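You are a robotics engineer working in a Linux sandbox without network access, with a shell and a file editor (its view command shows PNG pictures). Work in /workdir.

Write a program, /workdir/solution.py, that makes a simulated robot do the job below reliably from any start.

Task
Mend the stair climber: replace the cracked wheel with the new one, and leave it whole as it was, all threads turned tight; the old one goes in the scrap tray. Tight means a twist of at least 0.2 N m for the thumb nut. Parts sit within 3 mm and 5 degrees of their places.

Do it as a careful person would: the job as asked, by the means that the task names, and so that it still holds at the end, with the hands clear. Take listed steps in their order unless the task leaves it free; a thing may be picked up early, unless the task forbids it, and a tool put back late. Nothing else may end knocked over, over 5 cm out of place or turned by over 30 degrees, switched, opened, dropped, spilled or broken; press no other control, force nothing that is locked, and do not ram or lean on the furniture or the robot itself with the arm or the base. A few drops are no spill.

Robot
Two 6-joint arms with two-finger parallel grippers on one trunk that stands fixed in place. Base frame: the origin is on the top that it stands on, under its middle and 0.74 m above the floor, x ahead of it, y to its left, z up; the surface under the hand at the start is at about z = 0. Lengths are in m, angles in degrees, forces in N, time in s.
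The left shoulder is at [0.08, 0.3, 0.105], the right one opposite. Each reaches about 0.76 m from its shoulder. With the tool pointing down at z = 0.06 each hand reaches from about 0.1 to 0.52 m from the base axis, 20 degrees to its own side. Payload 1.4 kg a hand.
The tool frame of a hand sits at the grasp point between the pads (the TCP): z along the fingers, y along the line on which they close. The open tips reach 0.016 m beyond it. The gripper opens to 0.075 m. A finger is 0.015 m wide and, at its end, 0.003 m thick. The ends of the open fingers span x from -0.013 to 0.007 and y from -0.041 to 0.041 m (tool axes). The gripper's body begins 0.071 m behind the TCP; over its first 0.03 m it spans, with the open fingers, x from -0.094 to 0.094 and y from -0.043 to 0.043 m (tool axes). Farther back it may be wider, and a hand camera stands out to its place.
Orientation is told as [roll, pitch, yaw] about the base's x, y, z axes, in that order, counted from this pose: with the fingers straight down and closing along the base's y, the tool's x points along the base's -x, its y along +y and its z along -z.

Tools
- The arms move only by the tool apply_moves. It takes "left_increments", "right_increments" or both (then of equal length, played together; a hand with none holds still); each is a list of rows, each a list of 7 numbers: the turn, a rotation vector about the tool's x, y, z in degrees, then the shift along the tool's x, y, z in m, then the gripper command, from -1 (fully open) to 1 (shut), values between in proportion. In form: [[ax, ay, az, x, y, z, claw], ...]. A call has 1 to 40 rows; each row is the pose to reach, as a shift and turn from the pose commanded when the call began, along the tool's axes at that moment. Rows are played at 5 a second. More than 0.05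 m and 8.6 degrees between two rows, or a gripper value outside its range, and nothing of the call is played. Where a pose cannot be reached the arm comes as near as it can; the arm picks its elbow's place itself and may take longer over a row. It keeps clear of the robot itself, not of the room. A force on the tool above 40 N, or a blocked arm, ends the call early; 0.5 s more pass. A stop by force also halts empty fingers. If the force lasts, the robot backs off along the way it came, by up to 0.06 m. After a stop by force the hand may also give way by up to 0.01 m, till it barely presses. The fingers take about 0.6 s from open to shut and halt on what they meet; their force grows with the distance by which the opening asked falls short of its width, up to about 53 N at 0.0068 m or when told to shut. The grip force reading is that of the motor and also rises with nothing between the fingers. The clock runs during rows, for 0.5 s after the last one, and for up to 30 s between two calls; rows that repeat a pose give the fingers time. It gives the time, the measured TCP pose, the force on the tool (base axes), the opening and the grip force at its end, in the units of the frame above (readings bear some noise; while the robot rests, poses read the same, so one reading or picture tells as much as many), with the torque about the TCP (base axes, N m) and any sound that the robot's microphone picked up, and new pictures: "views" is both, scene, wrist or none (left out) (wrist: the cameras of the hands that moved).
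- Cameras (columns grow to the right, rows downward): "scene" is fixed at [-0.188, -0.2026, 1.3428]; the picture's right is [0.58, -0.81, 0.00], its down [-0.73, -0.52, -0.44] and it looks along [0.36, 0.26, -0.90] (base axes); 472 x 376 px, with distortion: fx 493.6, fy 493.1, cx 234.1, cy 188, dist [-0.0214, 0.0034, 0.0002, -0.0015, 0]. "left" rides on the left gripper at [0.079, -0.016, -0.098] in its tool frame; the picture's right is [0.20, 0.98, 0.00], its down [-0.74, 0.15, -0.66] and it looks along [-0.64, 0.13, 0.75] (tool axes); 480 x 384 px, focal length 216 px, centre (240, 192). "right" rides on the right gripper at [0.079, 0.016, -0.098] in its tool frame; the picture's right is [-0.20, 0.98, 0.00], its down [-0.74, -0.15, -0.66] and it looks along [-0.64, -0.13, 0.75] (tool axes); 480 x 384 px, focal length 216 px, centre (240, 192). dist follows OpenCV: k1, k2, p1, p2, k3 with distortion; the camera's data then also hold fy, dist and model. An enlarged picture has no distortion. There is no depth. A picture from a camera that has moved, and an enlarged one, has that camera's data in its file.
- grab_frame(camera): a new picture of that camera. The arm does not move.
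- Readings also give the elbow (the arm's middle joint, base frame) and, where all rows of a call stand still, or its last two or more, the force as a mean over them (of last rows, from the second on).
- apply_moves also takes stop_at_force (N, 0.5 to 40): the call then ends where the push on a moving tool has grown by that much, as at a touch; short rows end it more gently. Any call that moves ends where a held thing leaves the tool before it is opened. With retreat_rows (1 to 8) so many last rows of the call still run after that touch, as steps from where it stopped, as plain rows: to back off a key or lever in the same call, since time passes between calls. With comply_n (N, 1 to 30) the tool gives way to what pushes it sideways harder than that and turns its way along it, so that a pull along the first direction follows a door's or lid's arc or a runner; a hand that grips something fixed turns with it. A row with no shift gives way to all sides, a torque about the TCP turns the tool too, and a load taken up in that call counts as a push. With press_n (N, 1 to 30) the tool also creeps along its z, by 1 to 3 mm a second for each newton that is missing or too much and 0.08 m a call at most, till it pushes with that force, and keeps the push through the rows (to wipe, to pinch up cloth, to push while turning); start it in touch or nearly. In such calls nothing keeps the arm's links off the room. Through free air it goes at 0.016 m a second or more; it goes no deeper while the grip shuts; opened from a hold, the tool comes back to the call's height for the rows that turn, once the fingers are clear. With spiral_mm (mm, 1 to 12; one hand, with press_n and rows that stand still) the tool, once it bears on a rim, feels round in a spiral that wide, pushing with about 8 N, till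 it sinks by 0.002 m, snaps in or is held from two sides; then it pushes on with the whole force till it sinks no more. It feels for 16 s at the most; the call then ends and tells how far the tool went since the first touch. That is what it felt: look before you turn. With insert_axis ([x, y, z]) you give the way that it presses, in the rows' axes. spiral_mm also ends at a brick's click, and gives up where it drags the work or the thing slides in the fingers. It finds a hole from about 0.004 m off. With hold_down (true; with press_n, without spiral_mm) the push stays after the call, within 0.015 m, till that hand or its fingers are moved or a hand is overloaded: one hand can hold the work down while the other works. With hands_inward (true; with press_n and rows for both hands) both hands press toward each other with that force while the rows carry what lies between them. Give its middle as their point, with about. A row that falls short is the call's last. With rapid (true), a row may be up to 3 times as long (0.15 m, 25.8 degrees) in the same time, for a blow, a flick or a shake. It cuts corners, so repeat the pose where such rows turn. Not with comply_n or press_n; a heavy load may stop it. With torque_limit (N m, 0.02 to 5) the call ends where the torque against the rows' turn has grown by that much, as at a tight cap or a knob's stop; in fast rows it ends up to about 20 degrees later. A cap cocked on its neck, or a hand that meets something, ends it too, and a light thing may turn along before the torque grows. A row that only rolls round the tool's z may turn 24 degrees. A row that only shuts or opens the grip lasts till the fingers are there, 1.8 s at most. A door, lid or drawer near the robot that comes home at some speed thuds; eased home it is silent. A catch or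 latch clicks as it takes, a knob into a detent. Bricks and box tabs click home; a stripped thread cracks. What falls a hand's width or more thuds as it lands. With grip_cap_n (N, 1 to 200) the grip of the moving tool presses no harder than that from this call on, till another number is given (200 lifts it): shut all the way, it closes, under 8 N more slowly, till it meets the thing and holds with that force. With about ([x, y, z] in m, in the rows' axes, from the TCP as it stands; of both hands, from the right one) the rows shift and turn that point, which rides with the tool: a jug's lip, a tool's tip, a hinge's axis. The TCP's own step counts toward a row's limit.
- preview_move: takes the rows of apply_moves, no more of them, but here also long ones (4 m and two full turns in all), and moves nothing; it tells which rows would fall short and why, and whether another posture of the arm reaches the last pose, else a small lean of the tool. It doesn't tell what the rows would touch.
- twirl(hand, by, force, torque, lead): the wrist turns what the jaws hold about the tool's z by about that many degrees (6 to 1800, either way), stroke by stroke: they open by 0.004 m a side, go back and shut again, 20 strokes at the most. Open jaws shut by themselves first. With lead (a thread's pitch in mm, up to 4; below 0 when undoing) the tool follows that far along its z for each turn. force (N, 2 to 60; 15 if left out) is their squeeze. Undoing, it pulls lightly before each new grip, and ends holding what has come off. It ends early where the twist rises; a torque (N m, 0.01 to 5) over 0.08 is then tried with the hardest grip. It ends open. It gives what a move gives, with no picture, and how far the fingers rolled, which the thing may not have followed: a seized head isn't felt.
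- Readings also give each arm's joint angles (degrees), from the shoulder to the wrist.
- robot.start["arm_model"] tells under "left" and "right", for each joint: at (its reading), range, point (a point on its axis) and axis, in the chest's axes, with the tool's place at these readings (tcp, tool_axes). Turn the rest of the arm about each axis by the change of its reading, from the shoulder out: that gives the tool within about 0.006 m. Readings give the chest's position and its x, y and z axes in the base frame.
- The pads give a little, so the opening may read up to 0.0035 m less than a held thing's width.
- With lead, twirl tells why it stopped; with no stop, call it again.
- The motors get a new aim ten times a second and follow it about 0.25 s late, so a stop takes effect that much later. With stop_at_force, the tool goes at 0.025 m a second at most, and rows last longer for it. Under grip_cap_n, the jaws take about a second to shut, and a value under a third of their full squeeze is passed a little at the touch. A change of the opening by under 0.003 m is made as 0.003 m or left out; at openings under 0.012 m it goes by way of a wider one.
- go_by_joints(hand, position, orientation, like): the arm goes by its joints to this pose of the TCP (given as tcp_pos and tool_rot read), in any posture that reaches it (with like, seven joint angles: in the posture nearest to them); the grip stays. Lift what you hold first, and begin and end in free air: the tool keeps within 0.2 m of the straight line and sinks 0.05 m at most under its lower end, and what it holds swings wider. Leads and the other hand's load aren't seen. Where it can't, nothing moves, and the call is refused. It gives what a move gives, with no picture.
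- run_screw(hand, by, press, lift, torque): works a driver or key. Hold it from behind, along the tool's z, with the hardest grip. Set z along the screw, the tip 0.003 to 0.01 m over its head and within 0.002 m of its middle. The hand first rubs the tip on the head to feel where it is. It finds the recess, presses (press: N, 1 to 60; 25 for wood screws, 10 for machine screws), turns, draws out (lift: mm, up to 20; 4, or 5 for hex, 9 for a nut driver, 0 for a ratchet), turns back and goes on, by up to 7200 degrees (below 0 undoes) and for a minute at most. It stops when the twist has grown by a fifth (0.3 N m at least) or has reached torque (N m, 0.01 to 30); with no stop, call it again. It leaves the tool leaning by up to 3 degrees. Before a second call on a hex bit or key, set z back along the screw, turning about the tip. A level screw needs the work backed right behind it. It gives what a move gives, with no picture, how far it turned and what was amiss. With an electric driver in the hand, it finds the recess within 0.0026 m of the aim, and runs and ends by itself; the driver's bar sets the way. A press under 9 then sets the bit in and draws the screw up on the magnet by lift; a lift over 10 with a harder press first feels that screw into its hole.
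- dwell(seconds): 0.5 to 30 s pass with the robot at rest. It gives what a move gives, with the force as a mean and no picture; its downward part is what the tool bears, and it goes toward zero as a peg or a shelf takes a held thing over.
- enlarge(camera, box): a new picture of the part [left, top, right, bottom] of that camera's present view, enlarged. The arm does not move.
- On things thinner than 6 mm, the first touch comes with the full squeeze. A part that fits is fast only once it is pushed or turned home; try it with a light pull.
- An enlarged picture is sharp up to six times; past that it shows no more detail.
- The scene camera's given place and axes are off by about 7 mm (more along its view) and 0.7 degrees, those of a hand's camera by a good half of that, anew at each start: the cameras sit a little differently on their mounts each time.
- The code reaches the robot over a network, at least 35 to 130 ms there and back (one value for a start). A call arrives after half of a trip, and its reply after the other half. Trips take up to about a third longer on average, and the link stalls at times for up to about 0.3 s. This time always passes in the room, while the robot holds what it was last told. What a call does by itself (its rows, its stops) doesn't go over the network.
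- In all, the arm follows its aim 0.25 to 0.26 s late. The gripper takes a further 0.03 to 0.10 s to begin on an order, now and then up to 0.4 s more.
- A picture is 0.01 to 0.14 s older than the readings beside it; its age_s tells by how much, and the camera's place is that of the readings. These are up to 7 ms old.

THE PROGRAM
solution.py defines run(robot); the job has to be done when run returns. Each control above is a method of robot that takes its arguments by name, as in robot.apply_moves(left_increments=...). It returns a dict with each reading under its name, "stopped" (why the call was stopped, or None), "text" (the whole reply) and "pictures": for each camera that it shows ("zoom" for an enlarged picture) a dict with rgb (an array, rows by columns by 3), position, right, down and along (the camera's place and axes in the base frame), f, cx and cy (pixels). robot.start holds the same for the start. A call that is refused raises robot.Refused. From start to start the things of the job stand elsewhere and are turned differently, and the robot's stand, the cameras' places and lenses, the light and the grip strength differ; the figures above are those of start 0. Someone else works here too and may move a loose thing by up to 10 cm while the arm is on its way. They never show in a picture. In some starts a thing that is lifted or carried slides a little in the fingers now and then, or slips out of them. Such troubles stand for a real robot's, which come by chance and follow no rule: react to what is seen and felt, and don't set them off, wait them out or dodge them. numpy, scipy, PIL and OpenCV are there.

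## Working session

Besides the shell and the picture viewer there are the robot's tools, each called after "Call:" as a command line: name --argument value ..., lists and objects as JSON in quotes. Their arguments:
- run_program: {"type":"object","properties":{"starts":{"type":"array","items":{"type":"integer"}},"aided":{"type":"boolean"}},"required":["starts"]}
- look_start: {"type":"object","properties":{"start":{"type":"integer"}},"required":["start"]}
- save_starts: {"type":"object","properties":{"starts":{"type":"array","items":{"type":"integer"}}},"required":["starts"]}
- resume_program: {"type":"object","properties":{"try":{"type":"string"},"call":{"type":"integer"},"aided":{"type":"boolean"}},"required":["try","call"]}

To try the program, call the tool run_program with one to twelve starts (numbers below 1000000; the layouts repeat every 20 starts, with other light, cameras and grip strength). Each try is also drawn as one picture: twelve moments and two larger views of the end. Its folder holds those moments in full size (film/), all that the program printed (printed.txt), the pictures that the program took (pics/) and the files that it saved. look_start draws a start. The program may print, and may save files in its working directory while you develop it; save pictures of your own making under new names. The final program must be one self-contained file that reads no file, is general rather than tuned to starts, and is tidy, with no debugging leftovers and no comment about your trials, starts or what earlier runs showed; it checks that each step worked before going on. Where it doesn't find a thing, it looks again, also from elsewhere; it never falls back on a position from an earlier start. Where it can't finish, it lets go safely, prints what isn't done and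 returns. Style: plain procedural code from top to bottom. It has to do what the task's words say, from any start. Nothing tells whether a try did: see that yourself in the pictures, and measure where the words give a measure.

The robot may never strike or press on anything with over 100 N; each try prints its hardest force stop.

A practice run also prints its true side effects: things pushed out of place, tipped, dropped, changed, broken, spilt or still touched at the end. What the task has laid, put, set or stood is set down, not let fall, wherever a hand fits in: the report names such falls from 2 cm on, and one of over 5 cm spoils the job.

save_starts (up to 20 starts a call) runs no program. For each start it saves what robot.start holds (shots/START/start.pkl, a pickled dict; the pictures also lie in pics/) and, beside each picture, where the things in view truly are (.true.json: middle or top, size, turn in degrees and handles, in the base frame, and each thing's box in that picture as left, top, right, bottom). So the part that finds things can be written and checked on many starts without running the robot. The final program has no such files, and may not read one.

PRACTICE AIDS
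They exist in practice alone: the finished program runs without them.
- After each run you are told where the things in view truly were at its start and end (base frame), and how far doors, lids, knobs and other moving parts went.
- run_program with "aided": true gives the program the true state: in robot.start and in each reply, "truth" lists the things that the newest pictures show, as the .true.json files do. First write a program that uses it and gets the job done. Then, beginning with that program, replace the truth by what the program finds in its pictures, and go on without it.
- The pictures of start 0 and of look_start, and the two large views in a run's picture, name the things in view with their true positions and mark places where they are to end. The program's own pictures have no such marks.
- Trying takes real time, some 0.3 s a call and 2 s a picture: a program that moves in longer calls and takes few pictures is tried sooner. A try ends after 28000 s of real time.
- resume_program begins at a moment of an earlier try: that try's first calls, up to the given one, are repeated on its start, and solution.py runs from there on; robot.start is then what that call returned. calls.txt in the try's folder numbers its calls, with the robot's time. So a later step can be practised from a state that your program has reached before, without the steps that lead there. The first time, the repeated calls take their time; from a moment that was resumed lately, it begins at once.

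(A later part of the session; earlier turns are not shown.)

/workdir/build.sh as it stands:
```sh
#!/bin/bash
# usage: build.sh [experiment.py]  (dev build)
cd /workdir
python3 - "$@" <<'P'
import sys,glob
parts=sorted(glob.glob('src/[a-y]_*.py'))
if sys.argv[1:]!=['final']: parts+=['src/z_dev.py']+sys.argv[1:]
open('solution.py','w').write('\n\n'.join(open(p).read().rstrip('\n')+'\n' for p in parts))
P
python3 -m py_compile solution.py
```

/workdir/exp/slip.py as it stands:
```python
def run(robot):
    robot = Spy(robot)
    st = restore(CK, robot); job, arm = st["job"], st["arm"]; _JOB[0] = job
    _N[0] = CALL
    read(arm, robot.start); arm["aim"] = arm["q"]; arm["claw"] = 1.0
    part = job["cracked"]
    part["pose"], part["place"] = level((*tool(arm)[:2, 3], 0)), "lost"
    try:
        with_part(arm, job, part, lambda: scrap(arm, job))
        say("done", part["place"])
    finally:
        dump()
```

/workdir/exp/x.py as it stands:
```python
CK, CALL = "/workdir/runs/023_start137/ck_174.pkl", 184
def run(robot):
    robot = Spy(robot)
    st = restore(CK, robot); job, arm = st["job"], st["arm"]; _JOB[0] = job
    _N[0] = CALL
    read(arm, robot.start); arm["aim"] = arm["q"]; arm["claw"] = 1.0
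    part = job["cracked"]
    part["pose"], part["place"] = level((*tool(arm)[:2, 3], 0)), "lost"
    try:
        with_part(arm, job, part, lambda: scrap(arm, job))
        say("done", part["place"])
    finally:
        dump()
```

```bash
cd /workdir; cat src/f_bench.py src/g_handle.py
```

```text
# ---------------------------------------------------------------- getting about over the bench

def obstacles(job, but=None):
    """Everything known to stand on the bench, as solids."""
    local = np.array(climber_solids(job, but) + [[0.01, y, 0.085, 0, 0.02] for y in (-0.03, 0.03)])
    solids = np.c_[carry(job["climber"], local[:, :3] * [1, 1, 0])[:, :2], local[:, 2:]].tolist()
    for part in job["parts"]:
        if part["place"] in ("bench", "tray") and part is not but and part["pose"] is not None:
            solids += solids_of(part["kind"], part["pose"])
    return np.array(solids)


def overlap(points, solids, margin):
    """How far the points would have to rise to be clear over all solids within the margin."""
    near = np.linalg.norm(points[:, None, :2] - solids[:, :2], axis=-1) < solids[:, 2] + margin
    return max(0.0, ((solids[:, 4] - points[:, None, 2]) * near).max())


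def load_points(arm):
    points = hand_points(arm["opening"])
    if arm["held"]:
        solids = solids_of(arm["held"]["kind"], np.eye(4))
        points = np.vstack([points] + [carry(arm["grasp"], hull_of(solid)[:12]) for solid in solids])
    return points


def travel(arm, job, goal, opening=None):
    """Goes up, across and down to a pose, no higher than it takes to clear what is on the way."""
    start, solids, points = tool(arm), obstacles(job), load_points(arm)
    if distance(start[:3, 3], goal[:3, 3]) > 0.04:
        # A loose thing may have been moved anywhere.
        solids = np.vstack([solids, [0, 0, 1, 0, KINDS["wheel"]["height"]]])
    height = max(start[2, 3], goal[2, 3])
    for _ in range(4):
        lifted, over = raised(start, height - start[2, 3]), raised(goal, height - goal[2, 3])
        across = line(arm, lifted, over, 0.02)
        rise = max(overlap(carry(raised(forward(arm, q + arm["offset"])[0], -0.014), points), solids, 0.02)
                   for q in across)
        if rise < 0.001:
            break
        height += rise
    path = line(arm, start, lifted, 0.01) if height > start[2, 3] + 0.002 else []
    path += across + (line(arm, over, goal, 0.01) if height > goal[2, 3] + 0.002 else [])
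    if follow(arm, path, opening=opening):
        raise Trouble("the hand ran into something")


def clear_of_robot(job, position, margin):
    """Whether a position, or each of several, lies ahead of the trunk and this far from it and the shoulders."""
    feet = np.array([arm["points"][0, :2] for arm in job["arms"]] + [(-0.03, 0)])
    ahead = position[..., 0] > margin - 0.1
    return ahead & (np.linalg.norm(position[..., None, :2] - feet, axis=-1).min(-1) > margin)


def rated_poses(arm, job, part, make_pose, rise):
    """The tool poses, by yaw, at which the hand is clear and can also stand higher: (cost, pose)."""
    solids, points = obstacles(job, but=part), hand_points(KINDS[part["kind"]]["width"] + FINGER_ROOM)
    facing, rated = bearing(arm, make_pose(0)[:3, 3]), []
    for angle in (0, 30, -30, 60, -60, 90, -90):
        T = make_pose(facing + angle)
        if lean(T, -UP) > MOST_PITCH + 3:
            continue
        try:
            low, high = (forward(arm, eased(arm, raised(T, up)) + arm["offset"])[0] for up in (0, rise))
        except Trouble:
            continue
        # Open fingers bear a lean about their closing line better than one across it.
        weights = [1 if arm["held"] else 3, 1, 1]
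        forced = [np.linalg.norm(weights * turn_vector(T[:3, :3].T @ reached[:3, :3])) for reached in (low, high)]
        crowding = sum(overlap(carry(low, points), solids, margin) > 0 for margin in (0.004, 0.008, 0.012, 0.016, 0.02))
        if crowding < 5:
            rated.append((np.degrees(np.mean(forced)) + abs(angle) / 120 + 3 * crowding, low))
    return rated


def grasp_poses(arm, job, part, where):
    """Poses of the tool round a part that lies there, the cheaper the more nearly they are along its axis."""
    axis, pads = where[:3, 2], carry(where, UP * (KINDS[part["kind"]]["grip"] - PADS))

    def at(yaw, pitch):
        across = unit(toward(yaw + 90) - (toward(yaw + 90) @ axis) * axis)
        down = unit(across[2] * across - UP)
        T = pose(pads - PADS * down, np.c_[np.cross(across, down), across, down])
        return T @ pitched(np.clip(pitch_along(inverse(T) @ where), -MOST_PITCH, MOST_PITCH) + pitch)

    # Close to the shoulder, or beside a tilted part, the hand may have no room to be in line.
    pitches = (0,) if stretch(arm, pads) > 0.18 and lean(where) < 8 else (0, 15, -15, 30, -30)
    return [(cost + abs(pitch_along(inverse(T) @ where)) / 2, T) for pitch in pitches
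            for cost, T in rated_poses(arm, job, part, lambda yaw: at(yaw, pitch), 0.0) if cost < 30]


def placing_poses(arm, job, position, rise=0.0):
    """Poses of the tool that hold its part at this position, turned any way, as nearly upright as it can."""
    pitch = pitch_along(arm["grasp"])
    back = inverse(pitched(np.clip(pitch, -MOST_PITCH, MOST_PITCH) - pitch) @ arm["grasp"])
    return rated_poses(arm, job, arm["held"], lambda yaw: level(position, yaw - heading(back)) @ back, rise)


def best_pose(arm, rated):
    return next((T for _, T in sorted(rated, key=lambda entry: entry[0]) if clears_body(arm, T)), None)


def choose_spot(arms, job, part):
    """A bare spot on the bench near the climber where these arms can set the part down and take it again."""
    grid, radius = job["grid"], KINDS[part["kind"]]["radius"]
    taken = obstacles(job, but=part)[:, :3].tolist() + job["blocked"]
    taken += [[*other["spot"][:2], KINDS[other["kind"]]["radius"] + 0.008] for other in job["parts"]
              if other is not part and other["spot"] is not None]
    taken = np.array(taken)
    gap = (np.linalg.norm(grid[..., None, :] - taken[:, :2], axis=-1) - taken[:, 2]).min(-1) - radius
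    unseen = np.maximum(0, radius + 0.015 - distance_transform_edt(job["bare"]) * (grid[1, 0, 0] - grid[0, 0, 0]))
    offsets = grid - job["climber"][:2, 3]
    cost = np.linalg.norm(offsets, axis=-1) + 8 * unseen + 2 * np.maximum(0, 0.055 - gap)
    for arm in arms:
        out = np.linalg.norm(grid - arm["points"][0, :2], axis=-1)
        cost = cost + 3 * np.maximum(0, out - 0.37) + 3 * np.maximum(0, 0.22 - out)
    # The leaflet stands beyond the climber's front.
    cost[(gap < 0.02) | (offsets @ job["climber"][:2, 0] > 0.05) | ~clear_of_robot(job, grid, 0.185)] = np.inf
    while np.isfinite(cost.min()):
        spot = np.r_[grid[np.unravel_index(np.argmin(cost), cost.shape)], 0]
        if all(any(rating < 10 for rating, _ in grasp_poses(arm, job, part, pose(spot))) for arm in arms):
            return spot
        cost[np.linalg.norm(grid - spot[:2], axis=-1) < 0.015] = np.inf
    raise Trouble("there is no room on the bench for the " + part["name"])


def spot_is_bare(arm, spot, radius):
    view = past_load(arm, hand_view(arm, around(pose(spot), radius + 0.06, 0, 0)))
    grid = ground_grid(spot, radius + 0.06, 0.003)
    bare, shown = bare_bench(view, grid)
    return (shown & ~bare & (np.linalg.norm(grid - spot[:2], axis=-1) < radius + 0.005)).sum() < 12


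def viewpoint(arm, job, position, angle=0):
    """A pose as near over the position as is safe, from which the hand's camera has it in view."""
    for share in np.linspace(1, 0, 21):
        point = job["climber"][:3, 3] + share * (position - job["climber"][:3, 3]) * [1, 1, 0]
        if clear_of_robot(job, point, 0.19) and stretch(arm, point) < 0.42 and carry(inverse(job["climber"]), point)[0] < 0.06:
            break
    return hand_down(point + UP * 0.15, bearing(arm, point) + angle)


def known_marks(job, but):
    """The places at which the other nuts and wheels and the plate show."""
    poses = [(job["climber"] @ part["seat"] if part["place"] == "climber" else part["pose"], part["kind"])
             for part in job["parts"] if part is not but and part["place"] not in ("hand", "lost")]
    return np.array([carry(T, UP * KINDS[kind]["mark"]) for T, kind in poses if T is not None and kind != "tray"])


def sightings(view, job, part, centre, half, foot=0.0):
    """Places in the view where the part may lie: within reach, and not in line with another part."""
    eye, places = view["camera"][:3, 3], []
    for T in find_parts(view, part["kind"], centre, half, foot):
        mark = carry(T, UP * KINDS[part["kind"]]["mark"])
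        apart = np.linalg.norm(np.cross(known_marks(job, part) - mark, unit(mark - eye)), axis=1).min()
        if (apart > 0.016 or part["kind"] in ("plate", "tray")) and clear_of_robot(job, mark, 0.09) \
                and carry(inverse(job["climber"]), mark)[0] < 0.19:
            places.append(T)
    return places[:4]


def make_out(arm, job, part, place):
    """The pose near this one at which the hand's camera makes out the part, on the bench or the climber, or None."""
    kind, view = part["kind"], past_load(arm, hand_view(arm))
    guesses = [T for foot in (0.0, 0.035, 0.07) for T in sightings(view, job, part, place[:3, 3], 0.18, foot)
               if foot == 0 or distance(T[:3, 3], job["climber"][:3, 3]) < 0.13] + [place]
    if part["seat"] is not None and distance(place[:3, 3], (job["climber"] @ part["seat"])[:3, 3]) < 0.03:
        guesses.insert(0, job["climber"] @ part["seat"])
    # The climber's lower star looks much like the plate.
    taken, best = np.vstack([known_marks(job, part), carry(job["climber"], UP * (STAR["lower"] + 0.005))]), (0.5, None)
    for guess in guesses:
        for support, seen in fit_fallen(view_of(arm, kind, guess, 0.02), kind, guess):
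            if support > best[0] and np.linalg.norm(taken - carry(seen, UP * KINDS[kind]["mark"]), axis=1).min() > 0.012:
                best = (support, seen)
        if best[0] > 0.7:
            break
    return best[1]


def search(arm, job, part):
    """Yields where a lost part is, looking where it was, where the scene camera sees its like, and round about."""
    last = job["climber"] if part["pose"] is None else part["pose"]
    places = [pose(reach * toward(360 * k / count)) @ last
              for reach, count in ((0.0, 1), (0.1, 5), (0.22, 8)) for k in range(count)]
    half, hints = 0.5 if part["kind"] == "tray" else 0.2, []
    while places:
        place = places.pop(0)
        travel(arm, job, viewpoint(arm, job, place[:3, 3]))
        if distance(tool(arm)[:3, 3], job["climber"][:3, 3]) < 0.1:
            align(arm, job)
        seen = make_out(arm, job, part, place)
        if seen is not None:
            yield seen
        for T in sightings(scene_view(job, around(place, half, 0, 0)), job, part, place[:3, 3], half)[::-1]:
            if len(hints) < 12 and all(distance(T[:3, 3], hint[:3, 3]) > 0.02 for hint in hints):
                hints.append(T)
                places.insert(0, T)
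# ---------------------------------------------------------------- taking and placing

def clearance(part):
    """From its grip, the hand has to rise this far for the fingertips to be clear over a part."""
    kind = KINDS[part["kind"]]
    return kind["height"] + TIP + (0.006 if lean(part["pose"]) < 8 else 0.014) - kind["grip"]


def hover_over(arm, job, part):
    """Brings the open fingers over a part and measures it. Returns the pose to grip it at, or None."""
    for _ in range(3):
        rated, before = grasp_poses(arm, job, part, part["pose"]), part["pose"]
        if part["kind"] == "plate" and part["place"] == "bench":
            # The plate goes back the way round that it was, so the wrist has to be at ease over its seat too.
            needed = heading(job["climber"]) - heading(before) - bearing(arm, job["climber"][:3, 3])
            rated = [(cost + abs(wrapped(heading(T) + needed)) / 60, T) for cost, T in rated]
        goal = best_pose(arm, rated)
        if goal is None:
            break
        travel(arm, job, goal @ pose(-UP * (clearance(part) + 0.008)), KINDS[part["kind"]]["width"] + FINGER_ROOM)
        if not see(arm, job, part):
            break
        if distance(part["pose"][:3, 3], before[:3, 3]) < 0.008:
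            return pose(part["pose"][:3, 3] - before[:3, 3]) @ goal
    return None


def over_tray(arm, job, tray):
    """Brings the held wheel over the middle of the tray. Returns the pose that sets it in, or None."""
    goal = best_pose(arm, [entry for entry in placing_poses(arm, job, tray["pose"][:3, 3]) if entry[0] < 14])
    for _ in range(5):
        if goal is None:
            break
        travel(arm, job, raised(goal, TRAY["rim"] + 0.025))
        if not see(arm, job, tray):
            break
        floor = tray["pose"][:3, 3] + UP * TRAY["floor"]
        goal = pose(floor - (goal @ arm["grasp"])[:3, 3]) @ goal
        if distance(floor, (tool(arm) @ arm["grasp"])[:3, 3]) < 0.01:
            return goal
    return None


def find(arm, job, part, hover):
    """Hovers over a thing, wherever it has got to. Returns what hover gives."""
    if part["place"] == "climber":
        part["pose"] = job["climber"] @ part["seat"]
    found = None if part["pose"] is None or part["place"] == "lost" else hover(arm, job, part)
    if found is None and part["place"] != "climber":
        last, part["place"] = part["pose"], "lost"
        for _, place in zip(range(3), search(arm, job, part)):
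            if part["kind"] == "plate":
                place = place @ level((0, 0, 0), 120 * round(wrapped(heading(last) - heading(place)) / 120))
            part["pose"], part["place"] = place, "bench"
            found = hover(arm, job, part)
            if found is not None:
                break
    return found


def straddle(arm, job, part, goal):
    """Centres the open fingers over a part and lowers them round it. False if it has moved or they miss it."""
    offset = goal[:3, 3] - part["pose"][:3, 3]

    def target(height):
        return pose(part["pose"][:3, 3] + offset, goal[:3, :3]) @ pose(-UP * height)

    def miss(height):
        return np.abs(carry(inverse(target(height)), tool(arm)[:3, 3]))

    for attempt in range(6):
        settle(arm, target(clearance(part)), 0.001, tries=2)
        if not see(arm, job, part):
            break
        if miss(clearance(part)).max() < 0.004:
            move(arm, target(0), 0.004)
            allowed = np.array([0.002, 0.003, 0.002]) * (1 + 0.2 * attempt)
            if not bears(arm) and see(arm, job, part) and (miss(0) < allowed).all():
                return True
            move(arm, tool(arm) @ pose(-UP * clearance(part)), 0.006)
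    return False


def close_on(arm, part):
    grip(arm, 0.0)
    if abs(arm["opening"] - KINDS[part["kind"]]["width"]) > 0.004:
        grip(arm, KINDS[part["kind"]]["width"] + FINGER_ROOM)
        return False
    return True


def hold(arm, part):
    """Notes that the part is in the fingers."""
    grasp = inverse(tool(arm)) @ part["pose"]
    grasp[1, 3] = 0.0
    arm["held"], arm["grasp"], part["place"] = part, grasp, "hand"


def take(arm, job, part):
    """Picks a loose part off the bench or the climber."""
    for _ in range(4):
        goal = find(arm, job, part, hover_over)
        if goal is None:
            raise Trouble("the " + part["name"] + " can't be found within reach")
        if straddle(arm, job, part, goal) and close_on(arm, part):
            height = STUD_TOP + 0.008 - part["pose"][2, 3] if part["place"] == "climber" else 0.014
            hold(arm, part)
            start = tool(arm)
            move(arm, raised(start, height), 0.004, free=False)
            if bears(arm) and tool(arm)[2, 3] - start[2, 3] < height / 2:
                raise Trouble("the " + part["name"] + " doesn't come off")
            see_grasp(arm)
            return
    raise Trouble("the " + part["name"] + " can't be gripped")


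def lower(arm, goal, push, pace=0.004):
    """Aims the tool a little below the goal. Returns how far above that aim something holds it."""
    move(arm, raised(goal, -push), pace, free=False)
    return tool(arm)[2, 3] - goal[2, 3] + push


def let_go(arm, place):
    part = arm["held"]
    relax(arm)
    T = tool(arm) @ arm["grasp"]
    part["pose"], part["place"], arm["held"] = level(T[:3, 3], heading(T)), place if lean(T) < 20 else "lost", None
    grip(arm, KINDS[part["kind"]]["width"] + FINGER_ROOM)


def set_down(arm, job, goal, place):
    """Lowers the held part till it stands, and lets go."""
    part = arm["held"]
    see_grasp(arm)
    travel(arm, job, raised(goal, 0.015))
    for push in np.arange(0.005, 0.03, 0.004):
        if lower(arm, goal, push) > 0.0035:
            break
    let_go(arm, place)
    if part["place"] != "lost":
        see(arm, job, part)
    move(arm, raised(tool(arm), 0.025), 0.008)


def park(arm, job, arms):
    """Sets the held part down on a bare spot that all these arms reach."""
    part = arm["held"]
    radius = KINDS[part["kind"]]["radius"]
    for _ in range(6):
        if part["spot"] is None:
            part["spot"] = choose_spot(arms, job, part)
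        goal = best_pose(arm, placing_poses(arm, job, part["spot"]))
        if goal is not None:
            travel(arm, job, raised(goal, 0.05))
            if spot_is_bare(arm, part["spot"], radius):
                set_down(arm, job, goal, "bench")
                part["spot"] = None
                return
        job["blocked"].append([*part["spot"][:2], 0.01])
        part["spot"] = None
    raise Trouble("there is no room on the bench for the " + part["name"])


def scrap(arm, job):
    """Sets the held wheel down in the scrap tray or, if that is too far, where the other arm gets at it."""
    wheel, tray = arm["held"], job["tray"]
    near = tray["pose"] is None or stretch(arm, tray["pose"][:3, 3]) < 0.54
    goal = find(arm, job, tray, over_tray) if near else None
    if goal is None:
        park(arm, job, job["arms"])
    else:
        set_down(arm, job, goal, "tray")
        x, y, z = carry(inverse(tray["pose"]), wheel["pose"][:3, 3])
        if abs(x) > TRAY["length"] / 2 or abs(y) > TRAY["width"] / 2 or z > TRAY["rim"] / 2:
            wheel["place"] = "bench"


def with_part(arm, job, part, step):
    """Takes the part and does the step with it; a part that slips out is found and taken again."""
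    for _ in range(5):
        try:
            if part["kind"] == "nut" and part["place"] == "climber":
                undo(arm, job, part)
            elif arm["held"] is not part:
                take(arm, job, part)
            return step()
        except Slipped:
            last = tool(arm) @ arm["grasp"]
            part["pose"], part["place"], arm["held"] = level((*last[:2, 3], 0), heading(last)), "lost", None
    raise Trouble("the " + part["name"] + " keeps slipping out of the fingers")


def straighten(arm, job):
    """Sets a part that sits askew in the fingers down, as upright as can be, and takes it afresh."""
    part = arm["held"]
    for _ in range(5):
        if lean(arm["grasp"], -UP) < 4.5:
            return
        park(arm, job, [arm])
        take(arm, job, part)
    raise Trouble("the " + part["name"] + " can't be held straight")


def line_up(arm, job, height, yaw, tolerance):
    """Hovers with the held part this high over its seat, in line with it as closely as the camera tells."""
    part = arm["held"]
    seat = raised(job["climber"] @ part["seat"], height)

    def goal():
        back = inverse(arm["grasp"])
        return (seat if yaw is None else level(seat[:3, 3], yaw - heading(back))) @ back

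    travel(arm, job, raised(goal(), 0.004))
    align(arm, job)
    see_grasp(arm)
    # The plate has to be in line at its three holes, the others at their middle.
    points = np.array(AXLES if yaw is None else [np.zeros(3)])
    for attempt in range(10):
        settle(arm, goal(), tolerance, tries=2)
        if not align(arm, job):
            raise Trouble("the climber can't be seen past the " + part["name"])
        miss = np.linalg.norm((carry(tool(arm) @ arm["grasp"], points) - carry(seat, points))[:, :2], axis=1).max()
        if miss < tolerance * (1 + 0.1 * attempt):
            break
    return raised(goal(), -height)


def sink(arm, height):
    """Aims straight down by this much from where the tool is. Returns how far it stays above that."""
    return lower(arm, tool(arm), height, 0.003)


def put_on(arm, job):
    """Slides the held wheel or plate down over its studs onto its seat."""
    part = arm["held"]
    seat = job["climber"] @ part["seat"]
    height = STUD_TOP + 0.003 - seat[2, 3]
    straighten(arm, job)
    best = best_pose(arm, placing_poses(arm, job, seat[:3, 3], height + 0.012))
    if best is None:
        raise Trouble("the hand has no room to put the " + part["name"] + " on")
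    yaw = None if part["kind"] == "plate" else heading(best)
    for _ in range(8):
        goal = line_up(arm, job, height, yaw, 0.0005 if yaw is None else 0.0008)
        while True:
            left = tool(arm)[2, 3] - goal[2, 3]
            if sink(arm, min(left + 0.006, 0.02)) > 0.004:
                break
        align(arm, job)
        see_grasp(arm)
        if (tool(arm) @ arm["grasp"])[2, 3] - seat[2, 3] < 0.0025:
            let_go(arm, "climber")
            move(arm, raised(tool(arm), 0.025), 0.006)
            return
        move(arm, raised(goal, height + 0.004), 0.004, free=False)
    raise Trouble("the " + part["name"] + " doesn't go on")
```

```bash
cd /workdir; cat src/h_nuts.py src/i_job.py src/z_dev.py; cat off.py
```

```text
# ---------------------------------------------------------------- the thumb nuts
# A nut is turned in strokes of the wrist: to a higher yaw undoes it, to a lower one does it up.

def grip_point(job, nut):
    """Where the TCP is when the fingers hold the nut on its seat."""
    return (job["climber"] @ nut["seat"])[:3, 3] + UP * KINDS["nut"]["grip"]


def stroke_ends(arm, point):
    """The lowest and the highest yaw that the wrist can give the hand at this point."""
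    facing, ends = bearing(arm, point), []
    for side in (-1, 1):
        angles = [angle for angle in range(116, 40, -2)
                  if room(arm, joints_for(arm, hand_down(point + UP * 0.02, facing + side * angle))) > 5]
        if not angles:
            raise Trouble("a nut is out of the arm's reach")
        ends.append(facing + side * angles[0])
    return ends


def swing(arm, axis, yaw, heights, pace=20, centre=False, **options):
    """Rolls the hand to a yaw round an upright axis, aiming the TCP through these heights."""
    T = tool(arm)
    first = roll(arm, T)
    off_axis, count, path = (T[:3, 3] - axis) * [1, 1, 0], int(abs(yaw - first) / pace) + 1, [arm["q"]]
    for share in np.arange(1, count + 1) / count:
        angle = share * (yaw - first)
        point = np.r_[axis[:2], np.interp(share, np.linspace(0, 1, len(heights)), heights)]
        point += carry(level((0, 0, 0), angle), off_axis) * (1 - share * centre)
        path.append(eased(arm, hand_down(point, first + angle), path[-1]))
    return follow(arm, path[1:], free=centre, rapid=pace > 7, **options)


def swing_back(arm, job, nut, yaw, height):
    """Opens the fingers and rolls them back round the nut, clear over the plate, for a new stroke."""
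    goal = hand_down(grip_point(job, nut) + UP * height, yaw)
    swing(arm, goal[:3, 3], yaw, goal[2, 3] + np.array([0.006, 0.006, 0.006, 0.005, 0.001]), centre=True,
          opening=KINDS["nut"]["width"] + FINGER_ROOM)
    align(arm, job)
    if (abs(carry(inverse(goal), tool(arm)[:3, 3])) > [0.0035, 0.005, 0.0035]).any():
        move(arm, raised(tool(arm), 0.018), 0.006, free=False)
        come_round(arm, job, nut, goal)


def come_round(arm, job, nut, goal):
    """Brings the open fingers down round a nut on its stud."""
    travel(arm, job, raised(goal, 0.022), KINDS["nut"]["width"] + FINGER_ROOM)
    if not (see(arm, job, nut) and straddle(arm, job, nut, goal)):
        raise Trouble("the fingers don't get round a nut")


def undo(arm, job, nut):
    """Unscrews a nut, pulling lightly, till it comes away in the fingers."""
    point = grip_point(job, nut)
    low, high = stroke_ends(arm, point)
    come_round(arm, job, nut, hand_down(point, low))
    nut["seated"], height = False, 0.0
    for _ in range(24):
        z, before = point[2] + height, tool(arm)[2, 3]
        swing(arm, point, high, (z, z + 0.006), opening=0.0)
        if arm["opening"] < KINDS["nut"]["width"] - 0.004:
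            raise Trouble("a nut has left its stud")
        if tool(arm)[2, 3] - before > 0.003:
            before = tool(arm)[2, 3]
            move(arm, raised(tool(arm), 0.01), 0.004, free=False)
            if tool(arm)[2, 3] - before > 0.005:
                nut["pose"] = level(tool(arm)[:3, 3] - UP * KINDS["nut"]["grip"], heading(tool(arm)) + 15)
                hold(arm, nut)
                see_grasp(arm)
                return
        height = min(height + THREAD_PITCH * (high - low) / 360, THREAD_LENGTH)
        swing_back(arm, job, nut, low, height)
    raise Trouble("a nut doesn't come off")


def start_thread(arm, job):
    """Sets the held nut on its stud and turns it till it holds against a light pull."""
    nut = arm["held"]
    point = grip_point(job, nut)
    low, high = stroke_ends(arm, point)
    for _ in range(10):
        straighten(arm, job)
        goal = line_up(arm, job, STUD_TOP + 0.003 - NUT_SEAT, high, 0.00045)
        z = goal[2, 3] + THREAD_LENGTH
        sink(arm, tool(arm)[2, 3] - z + 0.004)
        align(arm, job)
        if tool(arm)[2, 3] < z + 0.0018:
            swing(arm, point, low, (z - 0.004, z - 0.004), pace=10)
            before = tool(arm)[2, 3]
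            move(arm, raised(tool(arm), 0.008), 0.004, free=False)
            if tool(arm)[2, 3] - before < 0.003:
                let_go(arm, "climber")
                return
        move(arm, raised(tool(arm), 0.01), 0.004, free=False)
        see_grasp(arm)
    raise Trouble("a nut doesn't catch its thread")


def twist(arm):
    return arm["reply"][arm["side"] + "_moment"][2]


def wring(arm, point, low, torque):
    """Turns a nut that bears on its seat in small steps. True once the wrist feels this torque."""
    for _ in range(12):
        yaw = roll(arm, tool(arm)) - 8
        if yaw < low:
            break
        swing(arm, point, yaw, [tool(arm)[2, 3]], pace=4)
        if twist(arm) > torque:
            return True
    return False


def tighten(arm, job, nut):
    """Runs a started nut down and turns it tight. False if it binds or stays above its seat."""
    point = grip_point(job, nut)
    low, high = stroke_ends(arm, point)
    height, friction, tight = THREAD_LENGTH - THREAD_PITCH * (high - low) / 360, [0.05], False
    for _ in range(18):
        swing_back(arm, job, nut, high, height)
        seen = nut_height(arm, job, nut, height)
        height = max(0.0, height if seen is None else seen)
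        stroke = THREAD_PITCH * (high - low) / 360
        brisk = seen is not None and height > stroke + 0.0003
        heights = point[2] + np.array([height, max(0.0, height - stroke)])
        if swing(arm, point, low, heights, pace=20 if brisk else 6, opening=0.0, torque_limit=0.3):
            tight = wring(arm, point, low, TIGHT + min(np.median(friction), 0.2))
            if tight:
                break
        else:
            friction.append(twist(arm))
            height = heights[1] - point[2]
    relax(arm)
    grip(arm, KINDS["nut"]["width"] + FINGER_ROOM)
    align(arm, job)
    seen = nut_height(arm, job, nut, 0.0)
    move(arm, raised(tool(arm), 0.025), 0.008, free=False)
    nut["seated"] = tight and (height if seen is None else seen) < 0.0015
    return nut["seated"]


def screw_on(arm, job, nut):
    for _ in range(3):
        with_part(arm, job, nut, lambda: start_thread(arm, job))
        if tighten(arm, job, nut):
            return
    raise Trouble("a nut doesn't go tight on its seat")
# ---------------------------------------------------------------- the job

def make_part(name, kind, seat=None, place="climber"):
    return {"name": name, "kind": kind, "seat": seat, "place": place, "seated": True, "pose": None, "spot": None}


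def make_job(robot):
    job = {"robot": robot, "arms": [make_arm(robot, side) for side in ("left", "right")],
           "scene": make_view(robot.start["pictures"]["scene"]), "blocked": [], "cracked": None,
           "wheels": [make_part("wheel", "wheel", pose(axle + UP * WHEEL_SEAT)) for axle in AXLES],
           "nuts": [make_part("nut", "nut", pose(axle + UP * NUT_SEAT)) for axle in AXLES],
           "plate": make_part("plate", "plate", pose(UP * PLATE_SEAT)),
           "spare": make_part("new wheel", "wheel", place="bench"),
           "tray": make_part("scrap tray", "tray", place="bench")}
    job["parts"] = job["wheels"] + job["nuts"] + [job["plate"], job["spare"], job["tray"]]
    return job


def wake(arm):
    """Lifts the hand off its rest and calibrates its camera, against another background if need be."""
    start = tool(arm)
    for angle in (0, 35, -35, 70):
        move(arm, spun(raised(start, 0.03), angle))
        if calibrate_camera(arm):
            return
    raise Trouble("the camera doesn't see the fingers")


def retire(arm, job):
    """Takes the hand back to where it began, clear of everything."""
    move(arm, raised(tool(arm), 0.02), 0.01, free=False)
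    travel(arm, job, raised(forward(arm, arm["rest"] + arm["offset"])[0], 0.03))


def survey(job):
    """Finds the climber and measures it with the nearer hand. Returns that arm."""
    stars = find_stars(job["scene"], (0.3, 0.0), 0.45, PLATE_SEAT)
    if not stars:
        raise Trouble("the climber can't be seen")
    sighted = stars[0][:3, 3] * [1, 1, 0]
    job["climber"] = level(sighted, heading(stars[0]))
    arm = min(job["arms"], key=lambda arm: stretch(arm, sighted))
    wake(arm)
    for back, angle in ((0.02, 0), (0.03, 45), (0.03, -45), (0.05, 0), (0.0, 90)):
        facing = bearing(arm, sighted) + angle
        travel(arm, job, hand_down(job["climber"][:3, 3] - back * toward(facing) + UP * 0.15, facing))
        if survey_climber(arm, job):
            break
    else:
        raise Trouble("the climber's cracked wheel can't be made out")
    # The scene camera is off by much the same for everything on the bench.
    job["scene"]["camera"] = pose(job["climber"][:3, 3] - sighted) @ job["scene"]["camera"]
    job["spare"]["seat"] = job["cracked"]["seat"]
    return arm


def survey_bench(arm, job):
    """Finds the new wheel, the tray, and bare spots for the parts that come off."""
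    views, centre = [scene_view(job), job["scene"], hand_view(arm)], job["climber"][:2, 3]
    job["grid"] = ground_grid(centre, 0.36, 0.01)
    job["bare"] = np.any([bare_bench(view, job["grid"])[0] for view in views], axis=0)
    for thing, half in ((job["spare"], 0.35), (job["tray"], 0.55)):
        seen = [T for view in views[:2] for T in sightings(view, job, thing, centre, half)]
        thing["pose"] = seen[0] if seen else None
    for part in [job["plate"]] + job["nuts"]:
        part["spot"] = choose_spot([arm], job, part)


def call_in(arm, job):
    """Readies the second arm and sets its offsets by the climber."""
    wake(arm)
    for angle in (0, 30, -30):
        travel(arm, job, viewpoint(arm, job, job["climber"][:3, 3], angle))
        seen = recognise_climber(hand_view(arm, around(job["climber"], 0.13, 0.02, 0.07)), job)
        if seen is not None:
            arm["offset"] = offsets_for(arm, job["climber"], seen)
            return


def mend(job):
    arm = survey(job)
    survey_bench(arm, job)
    for nut in job["nuts"]:
        with_part(arm, job, nut, lambda: park(arm, job, [arm]))
    with_part(arm, job, job["plate"], lambda: park(arm, job, [arm]))
    with_part(arm, job, job["cracked"], lambda: scrap(arm, job))
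    with_part(arm, job, job["spare"], lambda: put_on(arm, job))
    with_part(arm, job, job["plate"], lambda: put_on(arm, job))
    for nut in job["nuts"]:
        screw_on(arm, job, nut)
    retire(arm, job)
    if job["cracked"]["place"] != "tray" and job["tray"]["pose"] is not None:
        arm = min(job["arms"], key=lambda arm: stretch(arm, job["tray"]["pose"][:3, 3]))
        if not arm["calibrated"]:
            call_in(arm, job)
        with_part(arm, job, job["cracked"], lambda: scrap(arm, job))
        retire(arm, job)


def stand_down(arm, job):
    """Sets down what the hand holds and takes the hand away."""
    try:
        if arm["held"]:
            park(arm, job, [arm])
        grip(arm, max(arm["opening"], KINDS["plate"]["width"] + FINGER_ROOM))
        retire(arm, job)
    except (Trouble, Slipped, job["robot"].Refused) as trouble:
        print("The", arm["side"], "hand couldn't be taken away:", trouble)


def not_done(job):
    checks = [(job["cracked"] is not None and job["cracked"]["place"] == "tray", "the cracked wheel isn't in the tray"),
              (job["spare"]["place"] == "climber", "the new wheel isn't on"),
              (job["plate"]["place"] == "climber", "the plate isn't back on"),
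              (all(nut["seated"] for nut in job["nuts"]), "not all nuts are tight")]
    return [text for done, text in checks if not done]


def run(robot):
    job = make_job(robot)
    try:
        mend(job)
    except (Trouble, Slipped, robot.Refused) as trouble:
        print("Stopped:", trouble)
        for arm in job["arms"]:
            if arm["calibrated"]:
                stand_down(arm, job)
    print("Not done: " + "; ".join(not_done(job)) if not_done(job) else "The stair climber is mended.")
# ================================================================ development only
import time as _time, pickle as _pickle, os as _os
np.set_printoptions(precision=2, suppress=True, linewidth=200)
_N = [0]
_LOG = []
_T0 = _time.time()
_TRUTH = [None]
import builtins as _b
_OUT = open("log.txt", "w", buffering=1)
def print(*a):
    _b.print(*a, file=_OUT)
    if a and isinstance(a[0], str) and (not a[0].startswith(("[", " ")) or "left the tool" in a[0]): _b.print(*[str(x)[:200] for x in a])
class Spy:
    def __init__(s, robot):
        s._r = robot; s.start = robot.start; s.Refused = robot.Refused; _pickle.dump(dict(robot.start), open("start.pkl", "wb"))
    def __getattr__(s, name):
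        def call(**k):
            r = getattr(s._r, name)(**k)
            _N[0] += 1
            if r.get("truth"): _TRUTH[0] = r["truth"]
            _LOG.append((name, k, {a: b for a, b in r.items() if a != "pictures"}))
            if r.get("stopped") or name in ("twirl",) or "reach" in r["text"] or "sound" in r["text"] or name == "preview_move":
                print("   [%d %s] %s" % (_N[0], name, " | ".join(l for l in r["text"].split("\n") if not l.startswith(("left_", "right_", "chest", "time_s")))[:600]))
            return r
        return call
def say(*a): print("[%d t%.0f]" % (_N[0], _time.time() - _T0), *a)
def show(arm, tag=""):
    r, s = arm["reply"], arm["side"]; T = tool(arm)
    say(tag, "tool", T[:3, 3] * 1000, "yaw %.1f lean %.1f" % (heading(T), lean(T, -UP)), "w %.1f" % (arm["opening"] * 1000), "F", r[s + "_force"], "M", r[s + "_moment"], "g", r[s + "_grasp_force"], "aim-q", arm["aim"] - arm["q"], "t", r["time_s"])
def truth(name):
    return [(t["centre"], t["yaw"], t["tilt"]) for t in (_TRUTH[0] or []) if t["name"] == name and "centre" in t]
_best_fit = best_fit
_K = [0]
_FITS = []
_JOB = [None]
def best_fit(view, shape, guess, spread, span, enough):
    T, support = _best_fit(view, shape, guess, spread, span, enough)
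    views = [view]
    d = difference(T, guess)
    say("      fit %.2f" % support, d[:3] * 1000, np.degrees(d[3:]))
    _FITS.append((_N[0], {k: v for k, v in view.items() if k not in ("rgb", "channels", "open")}, np.packbits(view["open"]), getattr(shape, "__name__", ""), T, support, [(p["name"], p["place"], p["seated"]) for p in _JOB[0]["parts"]] if _JOB[0] else None))
    im = np.clip(views[0]["rgb"], 0, 255).astype(np.uint8)[..., ::-1].copy()
    im[views[0]["open"] == 0] = im[views[0]["open"] == 0] // 2 + np.array([60, 0, 60], np.uint8)
    im = cv2.resize(im, None, fx=2, fy=2, interpolation=cv2.INTER_CUBIC)
    for p in trace(views[0], shape, T)[1]:
        cv2.circle(im, tuple(np.round((p * 2 + 0.5) * 8).astype(int).tolist()), 8, (0, 0, 255), -1, cv2.LINE_AA, 3)
    _K[0] += 1
    cv2.imwrite("fit_%03d_%d.jpg" % (_N[0], _K[0]), im, [cv2.IMWRITE_JPEG_QUALITY, 85])
    return T, support
_make_out = make_out
def make_out(arm, job, part, place):
    r = _make_out(arm, job, part, place)
    say("  make_out", part["name"], None if r is None else "%s lean %.0f" % (carry(r, UP * KINDS[part["kind"]]["height"] / 2) * 1000, lean(r)), moved())
    return r
_fit_fallen = fit_fallen
def fit_fallen(view, kind, guess):
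    out = list(_fit_fallen(view, kind, guess))
    s, T = max(out, key=lambda f: f[0])
    say("      fallen", guess[:3, 3] * 1000, "best %.2f" % s, T[:3, 3] * 1000, "lean %.0f" % lean(T), "all", " ".join("%.0f:%.2f" % (lean(t), q) for q, t in sorted(out, key=lambda f: -f[0])[:6]), "level %.2f" % out[0][0])
    _FITS.append((_N[0], {k: v for k, v in view.items() if k not in ("rgb", "channels", "open")}, np.packbits(view["open"]), "fallen " + kind, (guess, T), s, None))
    return out
def dump(): _pickle.dump(_LOG, open("log.pkl", "wb")); _pickle.dump(_FITS, open("fits.pkl", "wb"))
def checkpoint(tag, **state):
    """Call right after a move; resume at the printed call."""
    import copy
    def strip(o):
        if isinstance(o, dict): return {k: strip(v) for k, v in o.items() if k not in ("robot",)}
        return o
    robots = []
    def walk(o, seen):
        if isinstance(o, dict) and id(o) not in seen:
            seen.add(id(o))
            if "robot" in o: robots.append((o, o["robot"])); o["robot"] = None
            for v in o.values(): walk(v, seen)
        elif isinstance(o, list):
            for v in o: walk(v, seen)
    walk(state, set())
    _pickle.dump((_N[0], state), open("ck_%s.pkl" % tag, "wb"))
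    for o, r in robots: o["robot"] = r
    say("CHECKPOINT", tag, "call", _N[0])
def restore(path, robot):
    n, state = _pickle.load(open(path, "rb")); _N[0] = n
    def walk(o, seen):
        if isinstance(o, dict) and id(o) not in seen:
            seen.add(id(o))
            if "robot" in o: o["robot"] = robot
            for v in o.values(): walk(v, seen)
        elif isinstance(o, list):
            for v in o: walk(v, seen)
    walk(state, set())
    return state
def _wrap(name):
    f = globals()[name]
    def g(*a, **k):
        arm = a[0] if a and isinstance(a[0], dict) and "side" in a[0] else None
        tag = name + " " + " ".join(x["name"] for x in a if isinstance(x, dict) and "name" in x)
        if name in _BEFORE: say(">>", tag)
        r = f(*a, **k)
        if name in _AFTER and arm is not None:
            extra = "" if r is None or isinstance(r, np.ndarray) and r.ndim == 2 else str(np.round(r * 1000, 2) if isinstance(r, float) else r)
            if name == "see_grasp": extra += " g %s tilt %s" % (arm["grasp"][:3, 3] * 1000, np.degrees(np.arcsin(arm["grasp"][:2, 2])))
            if name == "align": extra += " off %s" % arm["offset"]
            T = tool(arm); rep = arm["reply"]; sd = arm["side"]
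            say(" ", tag, extra, "| tcp", T[:3, 3] * 1000, "yaw %.1f lean %.1f w %.1f" % (heading(T), lean(T, -UP), arm["opening"] * 1000), "F", rep[sd + "_force"], "Mz", rep[sd + "_moment"][2], moved() if name in _TRUE else "")
        return r
    globals()[name] = g
_PREV = {}
def moved():
    out = []
    now = {(t["name"], tuple(t["centre"]), t["yaw"], t["tilt"]) for t in (_TRUTH[0] or []) if "centre" in t and t["name"] not in ("leaflet", "stock carton")}
    if not _PREV: _PREV.update({k: 1 for k in now}); return ""
    for k in now:
        if k not in _PREV: out.append(k); _PREV[k] = 1
    return "TRUE %s" % out if out else ""
_BEFORE = {"take", "park", "undo", "put_on", "start_thread", "line_up", "set_down", "search", "tighten", "scrap", "call_in", "retire", "stand_down"}
_AFTER = {"travel", "align", "see", "see_grasp", "straddle", "close_on", "lower", "let_go", "settle", "spot_is_bare", "swing", "nut_height", "line_up", "wring", "tighten", "in_reach_"}
_TRUE = {"see", "see_grasp", "lower", "let_go", "swing", "line_up", "travel"}
for _n in _BEFORE | _AFTER:
    if _n in globals(): _wrap(_n)
"""offline helpers"""
import glob, pickle, json, cv2, numpy as np, os
for p in sorted(glob.glob('/workdir/src/[a-y]_*.py')): exec(open(p).read())
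np.set_printoptions(precision=2, suppress=True, linewidth=200)
def pic(path):
    d=json.load(open(path[:-4]+'.json')); d['rgb']=cv2.imread(path)[...,::-1].copy(); return d
class Fake: pass
def load(run):
    run=glob.glob('/workdir/runs/'+run+'*')[0]
    log=pickle.load(open(run+'/log.pkl','rb'))
    n=int(run.split('start')[-1])
    st=pickle.load(open(run+'/start.pkl','rb')) if os.path.exists(run+'/start.pkl') else pickle.load(open('/workdir/shots/%d/start.pkl'%n,'rb'))
    r=Fake(); r.start=st; r.log=log; r.dir=run
    return r
def at_call(r,arm,n):
    """arm state and picture at call n"""
    for name,k,rep in r.log[:n]:
        if arm['side']+'_tcp_pos' in rep: last=rep
    read(arm,last)
    k=sum(name in('enlarge','grab_frame') for name,_,_ in r.log[:n])
    return pic([f for f in sorted(glob.glob(r.dir+'/pics/*.png'),key=lambda f:int(os.path.basename(f).split('_')[0])) if not os.path.basename(f).startswith('000')][k-1])
def draw(view,shape,T,name,k=2):
    im=np.clip(view['rgb'],0,255).astype(np.uint8)[...,::-1].copy()
    im[view['open']==0]=im[view['open']==0]//2+np.array([60,0,60],np.uint8)
    im=cv2.resize(im,None,fx=k,fy=k,interpolation=cv2.INTER_CUBIC)
    for p in trace(view,shape,T)[1]: cv2.circle(im,tuple(np.round((p*k+(k-1)/2)*8).astype(int).tolist()),10,(0,0,255),-1,cv2.LINE_AA,3)
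    cv2.imwrite(name,im)
def aims(r,side,upto=None):
    """commanded joints and readings after each move"""
    arm=make_arm(r,side); T=forward(arm,arm['q'])[0]; out=[]
    for n,(name,k,rep) in enumerate(r.log[:upto],1):
        if name=='apply_moves' and side+'_increments' in k:
            row=np.array(k[side+'_increments'][-1]); T=T@pose(row[3:6],turn(np.radians(row[:3]))); read(arm,rep)
            if rep['stopped']: T=forward(arm,arm['q'])[0]
            out.append((n,solve(arm,T,arm['q']),arm['q'].copy(),rep))
    return out
class Replay:
    def __init__(s,r):
        s.start=r.start; s.log=r.log; s.n=0; s.k=0; s.Refused=Exception
        s.files=[f for f in sorted(glob.glob(r.dir+'/pics/*.png'),key=lambda f:int(os.path.basename(f).split('_')[0])) if not os.path.basename(f).startswith('000')]
    def __getattr__(s,name):
        def call(**k):
            nm,kk,rep=s.log[s.n]; s.n+=1; assert nm==name,(nm,name,s.n); rep=dict(rep)
            if name in('enlarge','grab_frame'): rep['pictures']={'zoom':pic(s.files[s.k])}; s.k+=1
            return rep
        return call
def fits(run):
    """(call, view, shape name, T, support, parts) of each fit of a run"""
    run=glob.glob('/workdir/runs/'+run+'*')[0]
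    log=pickle.load(open(run+'/log.pkl','rb')); F=pickle.load(open(run+'/fits.pkl','rb'))
    files=[f for f in sorted(glob.glob(run+'/pics/*.png'),key=lambda f:int(os.path.basename(f).split('_')[0])) if 'zoom' in os.path.basename(f)]
    calls=[n for n,(name,_,_) in enumerate(log,1) if name=='enlarge']
    first=F[0][0]; base=0
    if first>len(log) or os.path.exists(run+'/resumed'): pass
    base=min(f[0] for f in F)-calls[0] if min(f[0] for f in F)>30 else 0
    assert len(files)==len(calls),(len(files),len(calls))
    for n,meta,op,name,T,s,parts in F:
        def get(n=n,meta=meta,op=op):
            v=make_view(pic(files[calls.index(n-base)]),meta['camera']); v['open']=np.unpackbits(op)[:v['open'].size].reshape(v['open'].shape); return v
        yield n,get,name,T,s,parts
def marked(view,shape,T,size=(640,512)):
    pts,px,nm,ch=trace(view,shape,T)
    reach=int(np.clip(round(0.0005*view['f']/np.median((pts-view['camera'][:3,3])@view['camera'][:3,2])),2,200))
    off,ok=edge_offsets(view,px,nm,ch,reach)
    im=np.clip(view['rgb'],0,255).astype(np.uint8)[...,::-1].copy(); im[view['open']==0]=im[view['open']==0]//2+np.array([60,0,60],np.uint8)
    k=size[0]/im.shape[1]; im=cv2.resize(im,size,interpolation=cv2.INTER_CUBIC)
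    for p,o,g in zip(px,off,ok): cv2.circle(im,tuple(np.round((p*k+(k-1)/2)*8).astype(int).tolist()),14,(0,255,0) if g and abs(o)<reach/2 else (0,255,255) if g else (0,0,255),-1,cv2.LINE_AA,3)
    return im
def sheet(ims,cols,name='/workdir/m.png'):
    ims=list(ims)+[np.zeros_like(ims[0])]*(-len(ims)%cols)
    cv2.imwrite(name,np.vstack([np.hstack(ims[i:i+cols]) for i in range(0,len(ims),cols)]))
```

```bash
cd /workdir; (echo 'CK, CALL = "/workdir/runs/023_start137/ck_173.pkl", 184'; cat exp/slip.py) > exp/x.py; ./build.sh exp/x.py; sed -n 170,190p runs/023_start137/calls.txt | cut -c1-150; grep -n "left the tool" runs/023_start13[079]/log.txt | cut -c1-250
```

```text
170 363.8 s apply_moves
171 364.8 s apply_moves
172 364.9 s enlarge
173 367.0 s apply_moves
174 372.0 s apply_moves
175 372.1 s enlarge
176 374.8 s apply_moves
177 377.5 s apply_moves
178 377.6 s enlarge
179 379.4 s apply_moves
180 379.6 s enlarge
181 380.6 s apply_moves
182 384.9 s apply_moves
183 385.0 s enlarge
184 388.0 s apply_moves
185 391.3 s apply_moves
186 391.4 s enlarge
187 394.7 s apply_moves
188 394.8 s enlarge
189 394.9 s enlarge
190 395.3 s enlarge
runs/023_start130/log.txt:258:   [188 apply_moves] right joints allow a turn about the tool's z of: [120.0, -120.0] | stopped in row 18 (right hand): the held thing left the tool; the commanded pose is now the measured one
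runs/023_start137/log.txt:254:   [184 apply_moves] right joints allow a turn about the tool's z of: [120.0, -120.0] | stopped in row 8 (right hand): the held thing left the tool; the commanded pose is now the measured one
runs/023_start139/log.txt:244:   [174 apply_moves] right joints allow a turn about the tool's z of: [120.0, -120.0] | stopped in row 15 (right hand): the held thing left the tool; the commanded pose is now the measured one
```

Call:
resume_program --try "023_start137" --call 184 --aided true

```text
start 137: the program ran to its end; ended at 417 s after 21 calls; force stops 0; side effects: none; picture: runs/025_start137/film.png
truly, at the start (base frame, m): wheel middle [0.194, -0.204, 0.02], turned 72.0 degrees; wheel middle [0.389, -0.09, 0.045], turned -90.0 degrees; wheel middle [0.308, -0.043, 0.045], turned -90.0 degrees; star plate middle [0.348, -0.09, 0.08], turned -90.0 degrees; thumb nut middle [0.389, -0.09, 0.078], turned -90.0 degrees; thumb nut middle [0.308, -0.043, 0.078], turned -90.0 degrees; thumb nut middle [0.308, -0.137, 0.078], turned -90.0 degrees; cracked wheel middle [0.308, -0.137, 0.045], turned -90.0 degrees; scrap tray top [0.33, -0.425, 0.004], turned -90.0 degrees; scrap tray middle [0.33, -0.425, 0.018], turned -90.0 degrees; stock carton middle [0.475, 0.475, 0.025], turned -91.0 degrees; stock carton middle [0.285, 0.475, 0.025], turned -89.0 degrees; leaflet middle [0.558, -0.088, 0.133], turned -87.0 degrees; stock carton middle [0.665, 0.475, 0.025], turned -89.0 degrees; stock carton middle [0.475, -0.655, 0.025], turned -89.0 degrees; stock carton middle [0.285, -0.655, 0.025], turned -91.0 degrees
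truly, at the end (base frame, m): wheel middle [0.194, -0.204, 0.02], turned 72.0 degrees; wheel middle [0.389, -0.09, 0.045], turned -90.0 degrees; wheel middle [0.308, -0.043, 0.045], turned -90.0 degrees; star plate middle [0.165, -0.064, 0.014], turned -59.0 degrees; thumb nut middle [0.291, -0.257, 0.008], turned -97.0 degrees; thumb nut middle [0.385, -0.258, 0.008], turned -101.0 degrees; thumb nut middle [0.243, 0.018, 0.008], turned 28.0 degrees; cracked wheel middle [0.329, -0.426, 0.024], turned -144.0 degrees; scrap tray top [0.33, -0.425, 0.004], turned -90.0 degrees; scrap tray middle [0.33, -0.425, 0.018], turned -90.0 degrees; stock carton middle [0.475, 0.475, 0.025], turned -91.0 degrees; stock carton middle [0.285, 0.475, 0.025], turned -89.0 degrees; stock carton middle [0.285, -0.655, 0.025], turned -91.0 degrees; stock carton middle [0.475, -0.655, 0.025], turned -89.0 degrees; stock carton middle [0.665, 0.475, 0.025], turned -89.0 degrees; leaflet middle [0.558, -0.088, 0.133], turned -87.0 degrees
```

```bash
cd /workdir; cut -c1-260 runs/025_start137/log.txt
```

```text
[184 t539] >> take cracked wheel
[184 t539] >> search cracked wheel
[185 t541]   travel   | tcp [ 309.89 -239.59  146.35] yaw 13.5 lean 0.6 w 0.0 F [1.7, 0.6, -1.0] Mz -0.06 
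[187 t544]       fallen [ 311.13 -208.14    0.  ] best 0.80 [ 312.51 -194.35    2.22] lean 18 all 18:0.80 18:0.79 18:0.77 45:0.26 35:0.26 1:0.23 level 0.23
[187 t544]   make_out cracked wheel [ 312.86 -200.43   21.27] lean 18 
[188 t549]   travel   | tcp [ 313.47 -219.21   76.41] yaw 21.3 lean 17.5 w 41.0 F [0.4, 2.5, 2.1] Mz -0.01 
[189 t550]       fit 0.80 [ 0.54  0.86 -0.63] [ 0.   -0.08 -0.03]
[189 t550]   see cracked wheel True | tcp [ 313.47 -219.21   76.41] yaw 21.3 lean 17.5 w 41.0 F [0.4, 2.5, 2.1] Mz -0.01 
[190 t553]   settle   | tcp [ 314.13 -215.49   67.  ] yaw 21.3 lean 17.8 w 41.0 F [0.6, -1.0, 1.8] Mz 0.04 
[191 t553]       fit 0.81 [-0.51  1.67  0.1 ] [0.08 0.15 0.04]
[191 t554]   see cracked wheel True | tcp [ 314.13 -215.49   67.  ] yaw 21.3 lean 17.8 w 41.0 F [0.6, -1.0, 1.8] Mz 0.04 
[193 t557]       fit 0.75 [0.14 0.33 0.12] [0.09 0.14 0.04]
[193 t557]   see cracked wheel True | tcp [ 313.22 -206.37   48.16] yaw 21.5 lean 17.7 w 41.0 F [1.0, -0.1, 2.2] Mz -0.01 
[193 t557]   straddle cracked wheel True | tcp [ 313.22 -206.37   48.16] yaw 21.5 lean 17.7 w 41.0 F [1.0, -0.1, 2.2] Mz -0.01 
[194 t558]   close_on cracked wheel True | tcp [ 312.63 -204.59   48.57] yaw 21.4 lean 18.1 w 23.0 F [1.2, -0.4, 4.0] Mz 0.02 
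[196 t563]       fit 0.74 [ 0.21  0.11 -0.45] [ 0.28 -0.02 -0.02]
[196 t563]   see_grasp  True g [-0.53 -0.11 48.95] tilt [ 0.09 -0.03] | tcp [ 310.9  -204.97   60.46] yaw 21.2 lean 18.2 w 23.0 F [-0.6, -0.7, -2.9] Mz -0.01 TRUE [('cracked wheel', (0.318, -0.2, 0.034), -101.0, 19)]
[196 t563] >> scrap 
[197 t571]   travel   | tcp [ 325.76 -417.93  108.01] yaw -24.0 lean 0.3 w 23.0 F [-3.3, 2.1, -1.9] Mz 0.05 TRUE [('cracked wheel', (0.334, -0.418, 0.081), -145.0, 1)]
[198 t572]       fit 1.00 [-7.11 -7.17 -1.96] [-0.6   1.24  0.92]
[198 t572]   see scrap tray True | tcp [ 325.76 -417.93  108.01] yaw -24.0 lean 0.3 w 23.0 F [-3.3, 2.1, -1.9] Mz 0.05 
[198 t572] >> set_down 
[199 t573]       fit 0.72 [ 0.06  0.18 -0.05] [ 0.38 -0.21 -0.  ]
[199 t573]   see_grasp  True g [-0.52  0.08 49.  ] tilt [ 0.12 -0.45] | tcp [ 325.76 -417.93  108.01] yaw -24.0 lean 0.3 w 23.0 F [-3.3, 2.1, -1.9] Mz 0.05 
[200 t578]   travel   | tcp [ 322.36 -426.89   66.24] yaw -23.8 lean 0.2 w 23.0 F [1.3, -0.4, 0.6] Mz -0.01 TRUE [('cracked wheel', (0.33, -0.427, 0.039), -144.0, 2)]
[201 t583]   lower  4.64 | tcp [ 321.09 -425.37   50.64] yaw -23.7 lean 0.2 w 23.0 F [2.3, -0.8, 6.3] Mz -0.01 TRUE [('cracked wheel', (0.328, -0.426, 0.024), -144.0, 2)]
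[203 t587]   let_go   | tcp [ 321.09 -424.88   51.84] yaw -23.6 lean 0.2 w 41.0 F [0.5, 0.3, -0.5] Mz -0.02 TRUE [('cracked wheel', (0.329, -0.426, 0.024), -144.0, 0)]
[204 t588]       fit 0.78 [ 0.03 -0.17 -0.15] [-0.4   1.06 -0.  ]
[204 t588]   see cracked wheel True | tcp [ 321.09 -424.88   51.84] yaw -23.6 lean 0.2 w 41.0 F [0.5, 0.3, -0.5] Mz -0.02 
[205 t590] done tray
```

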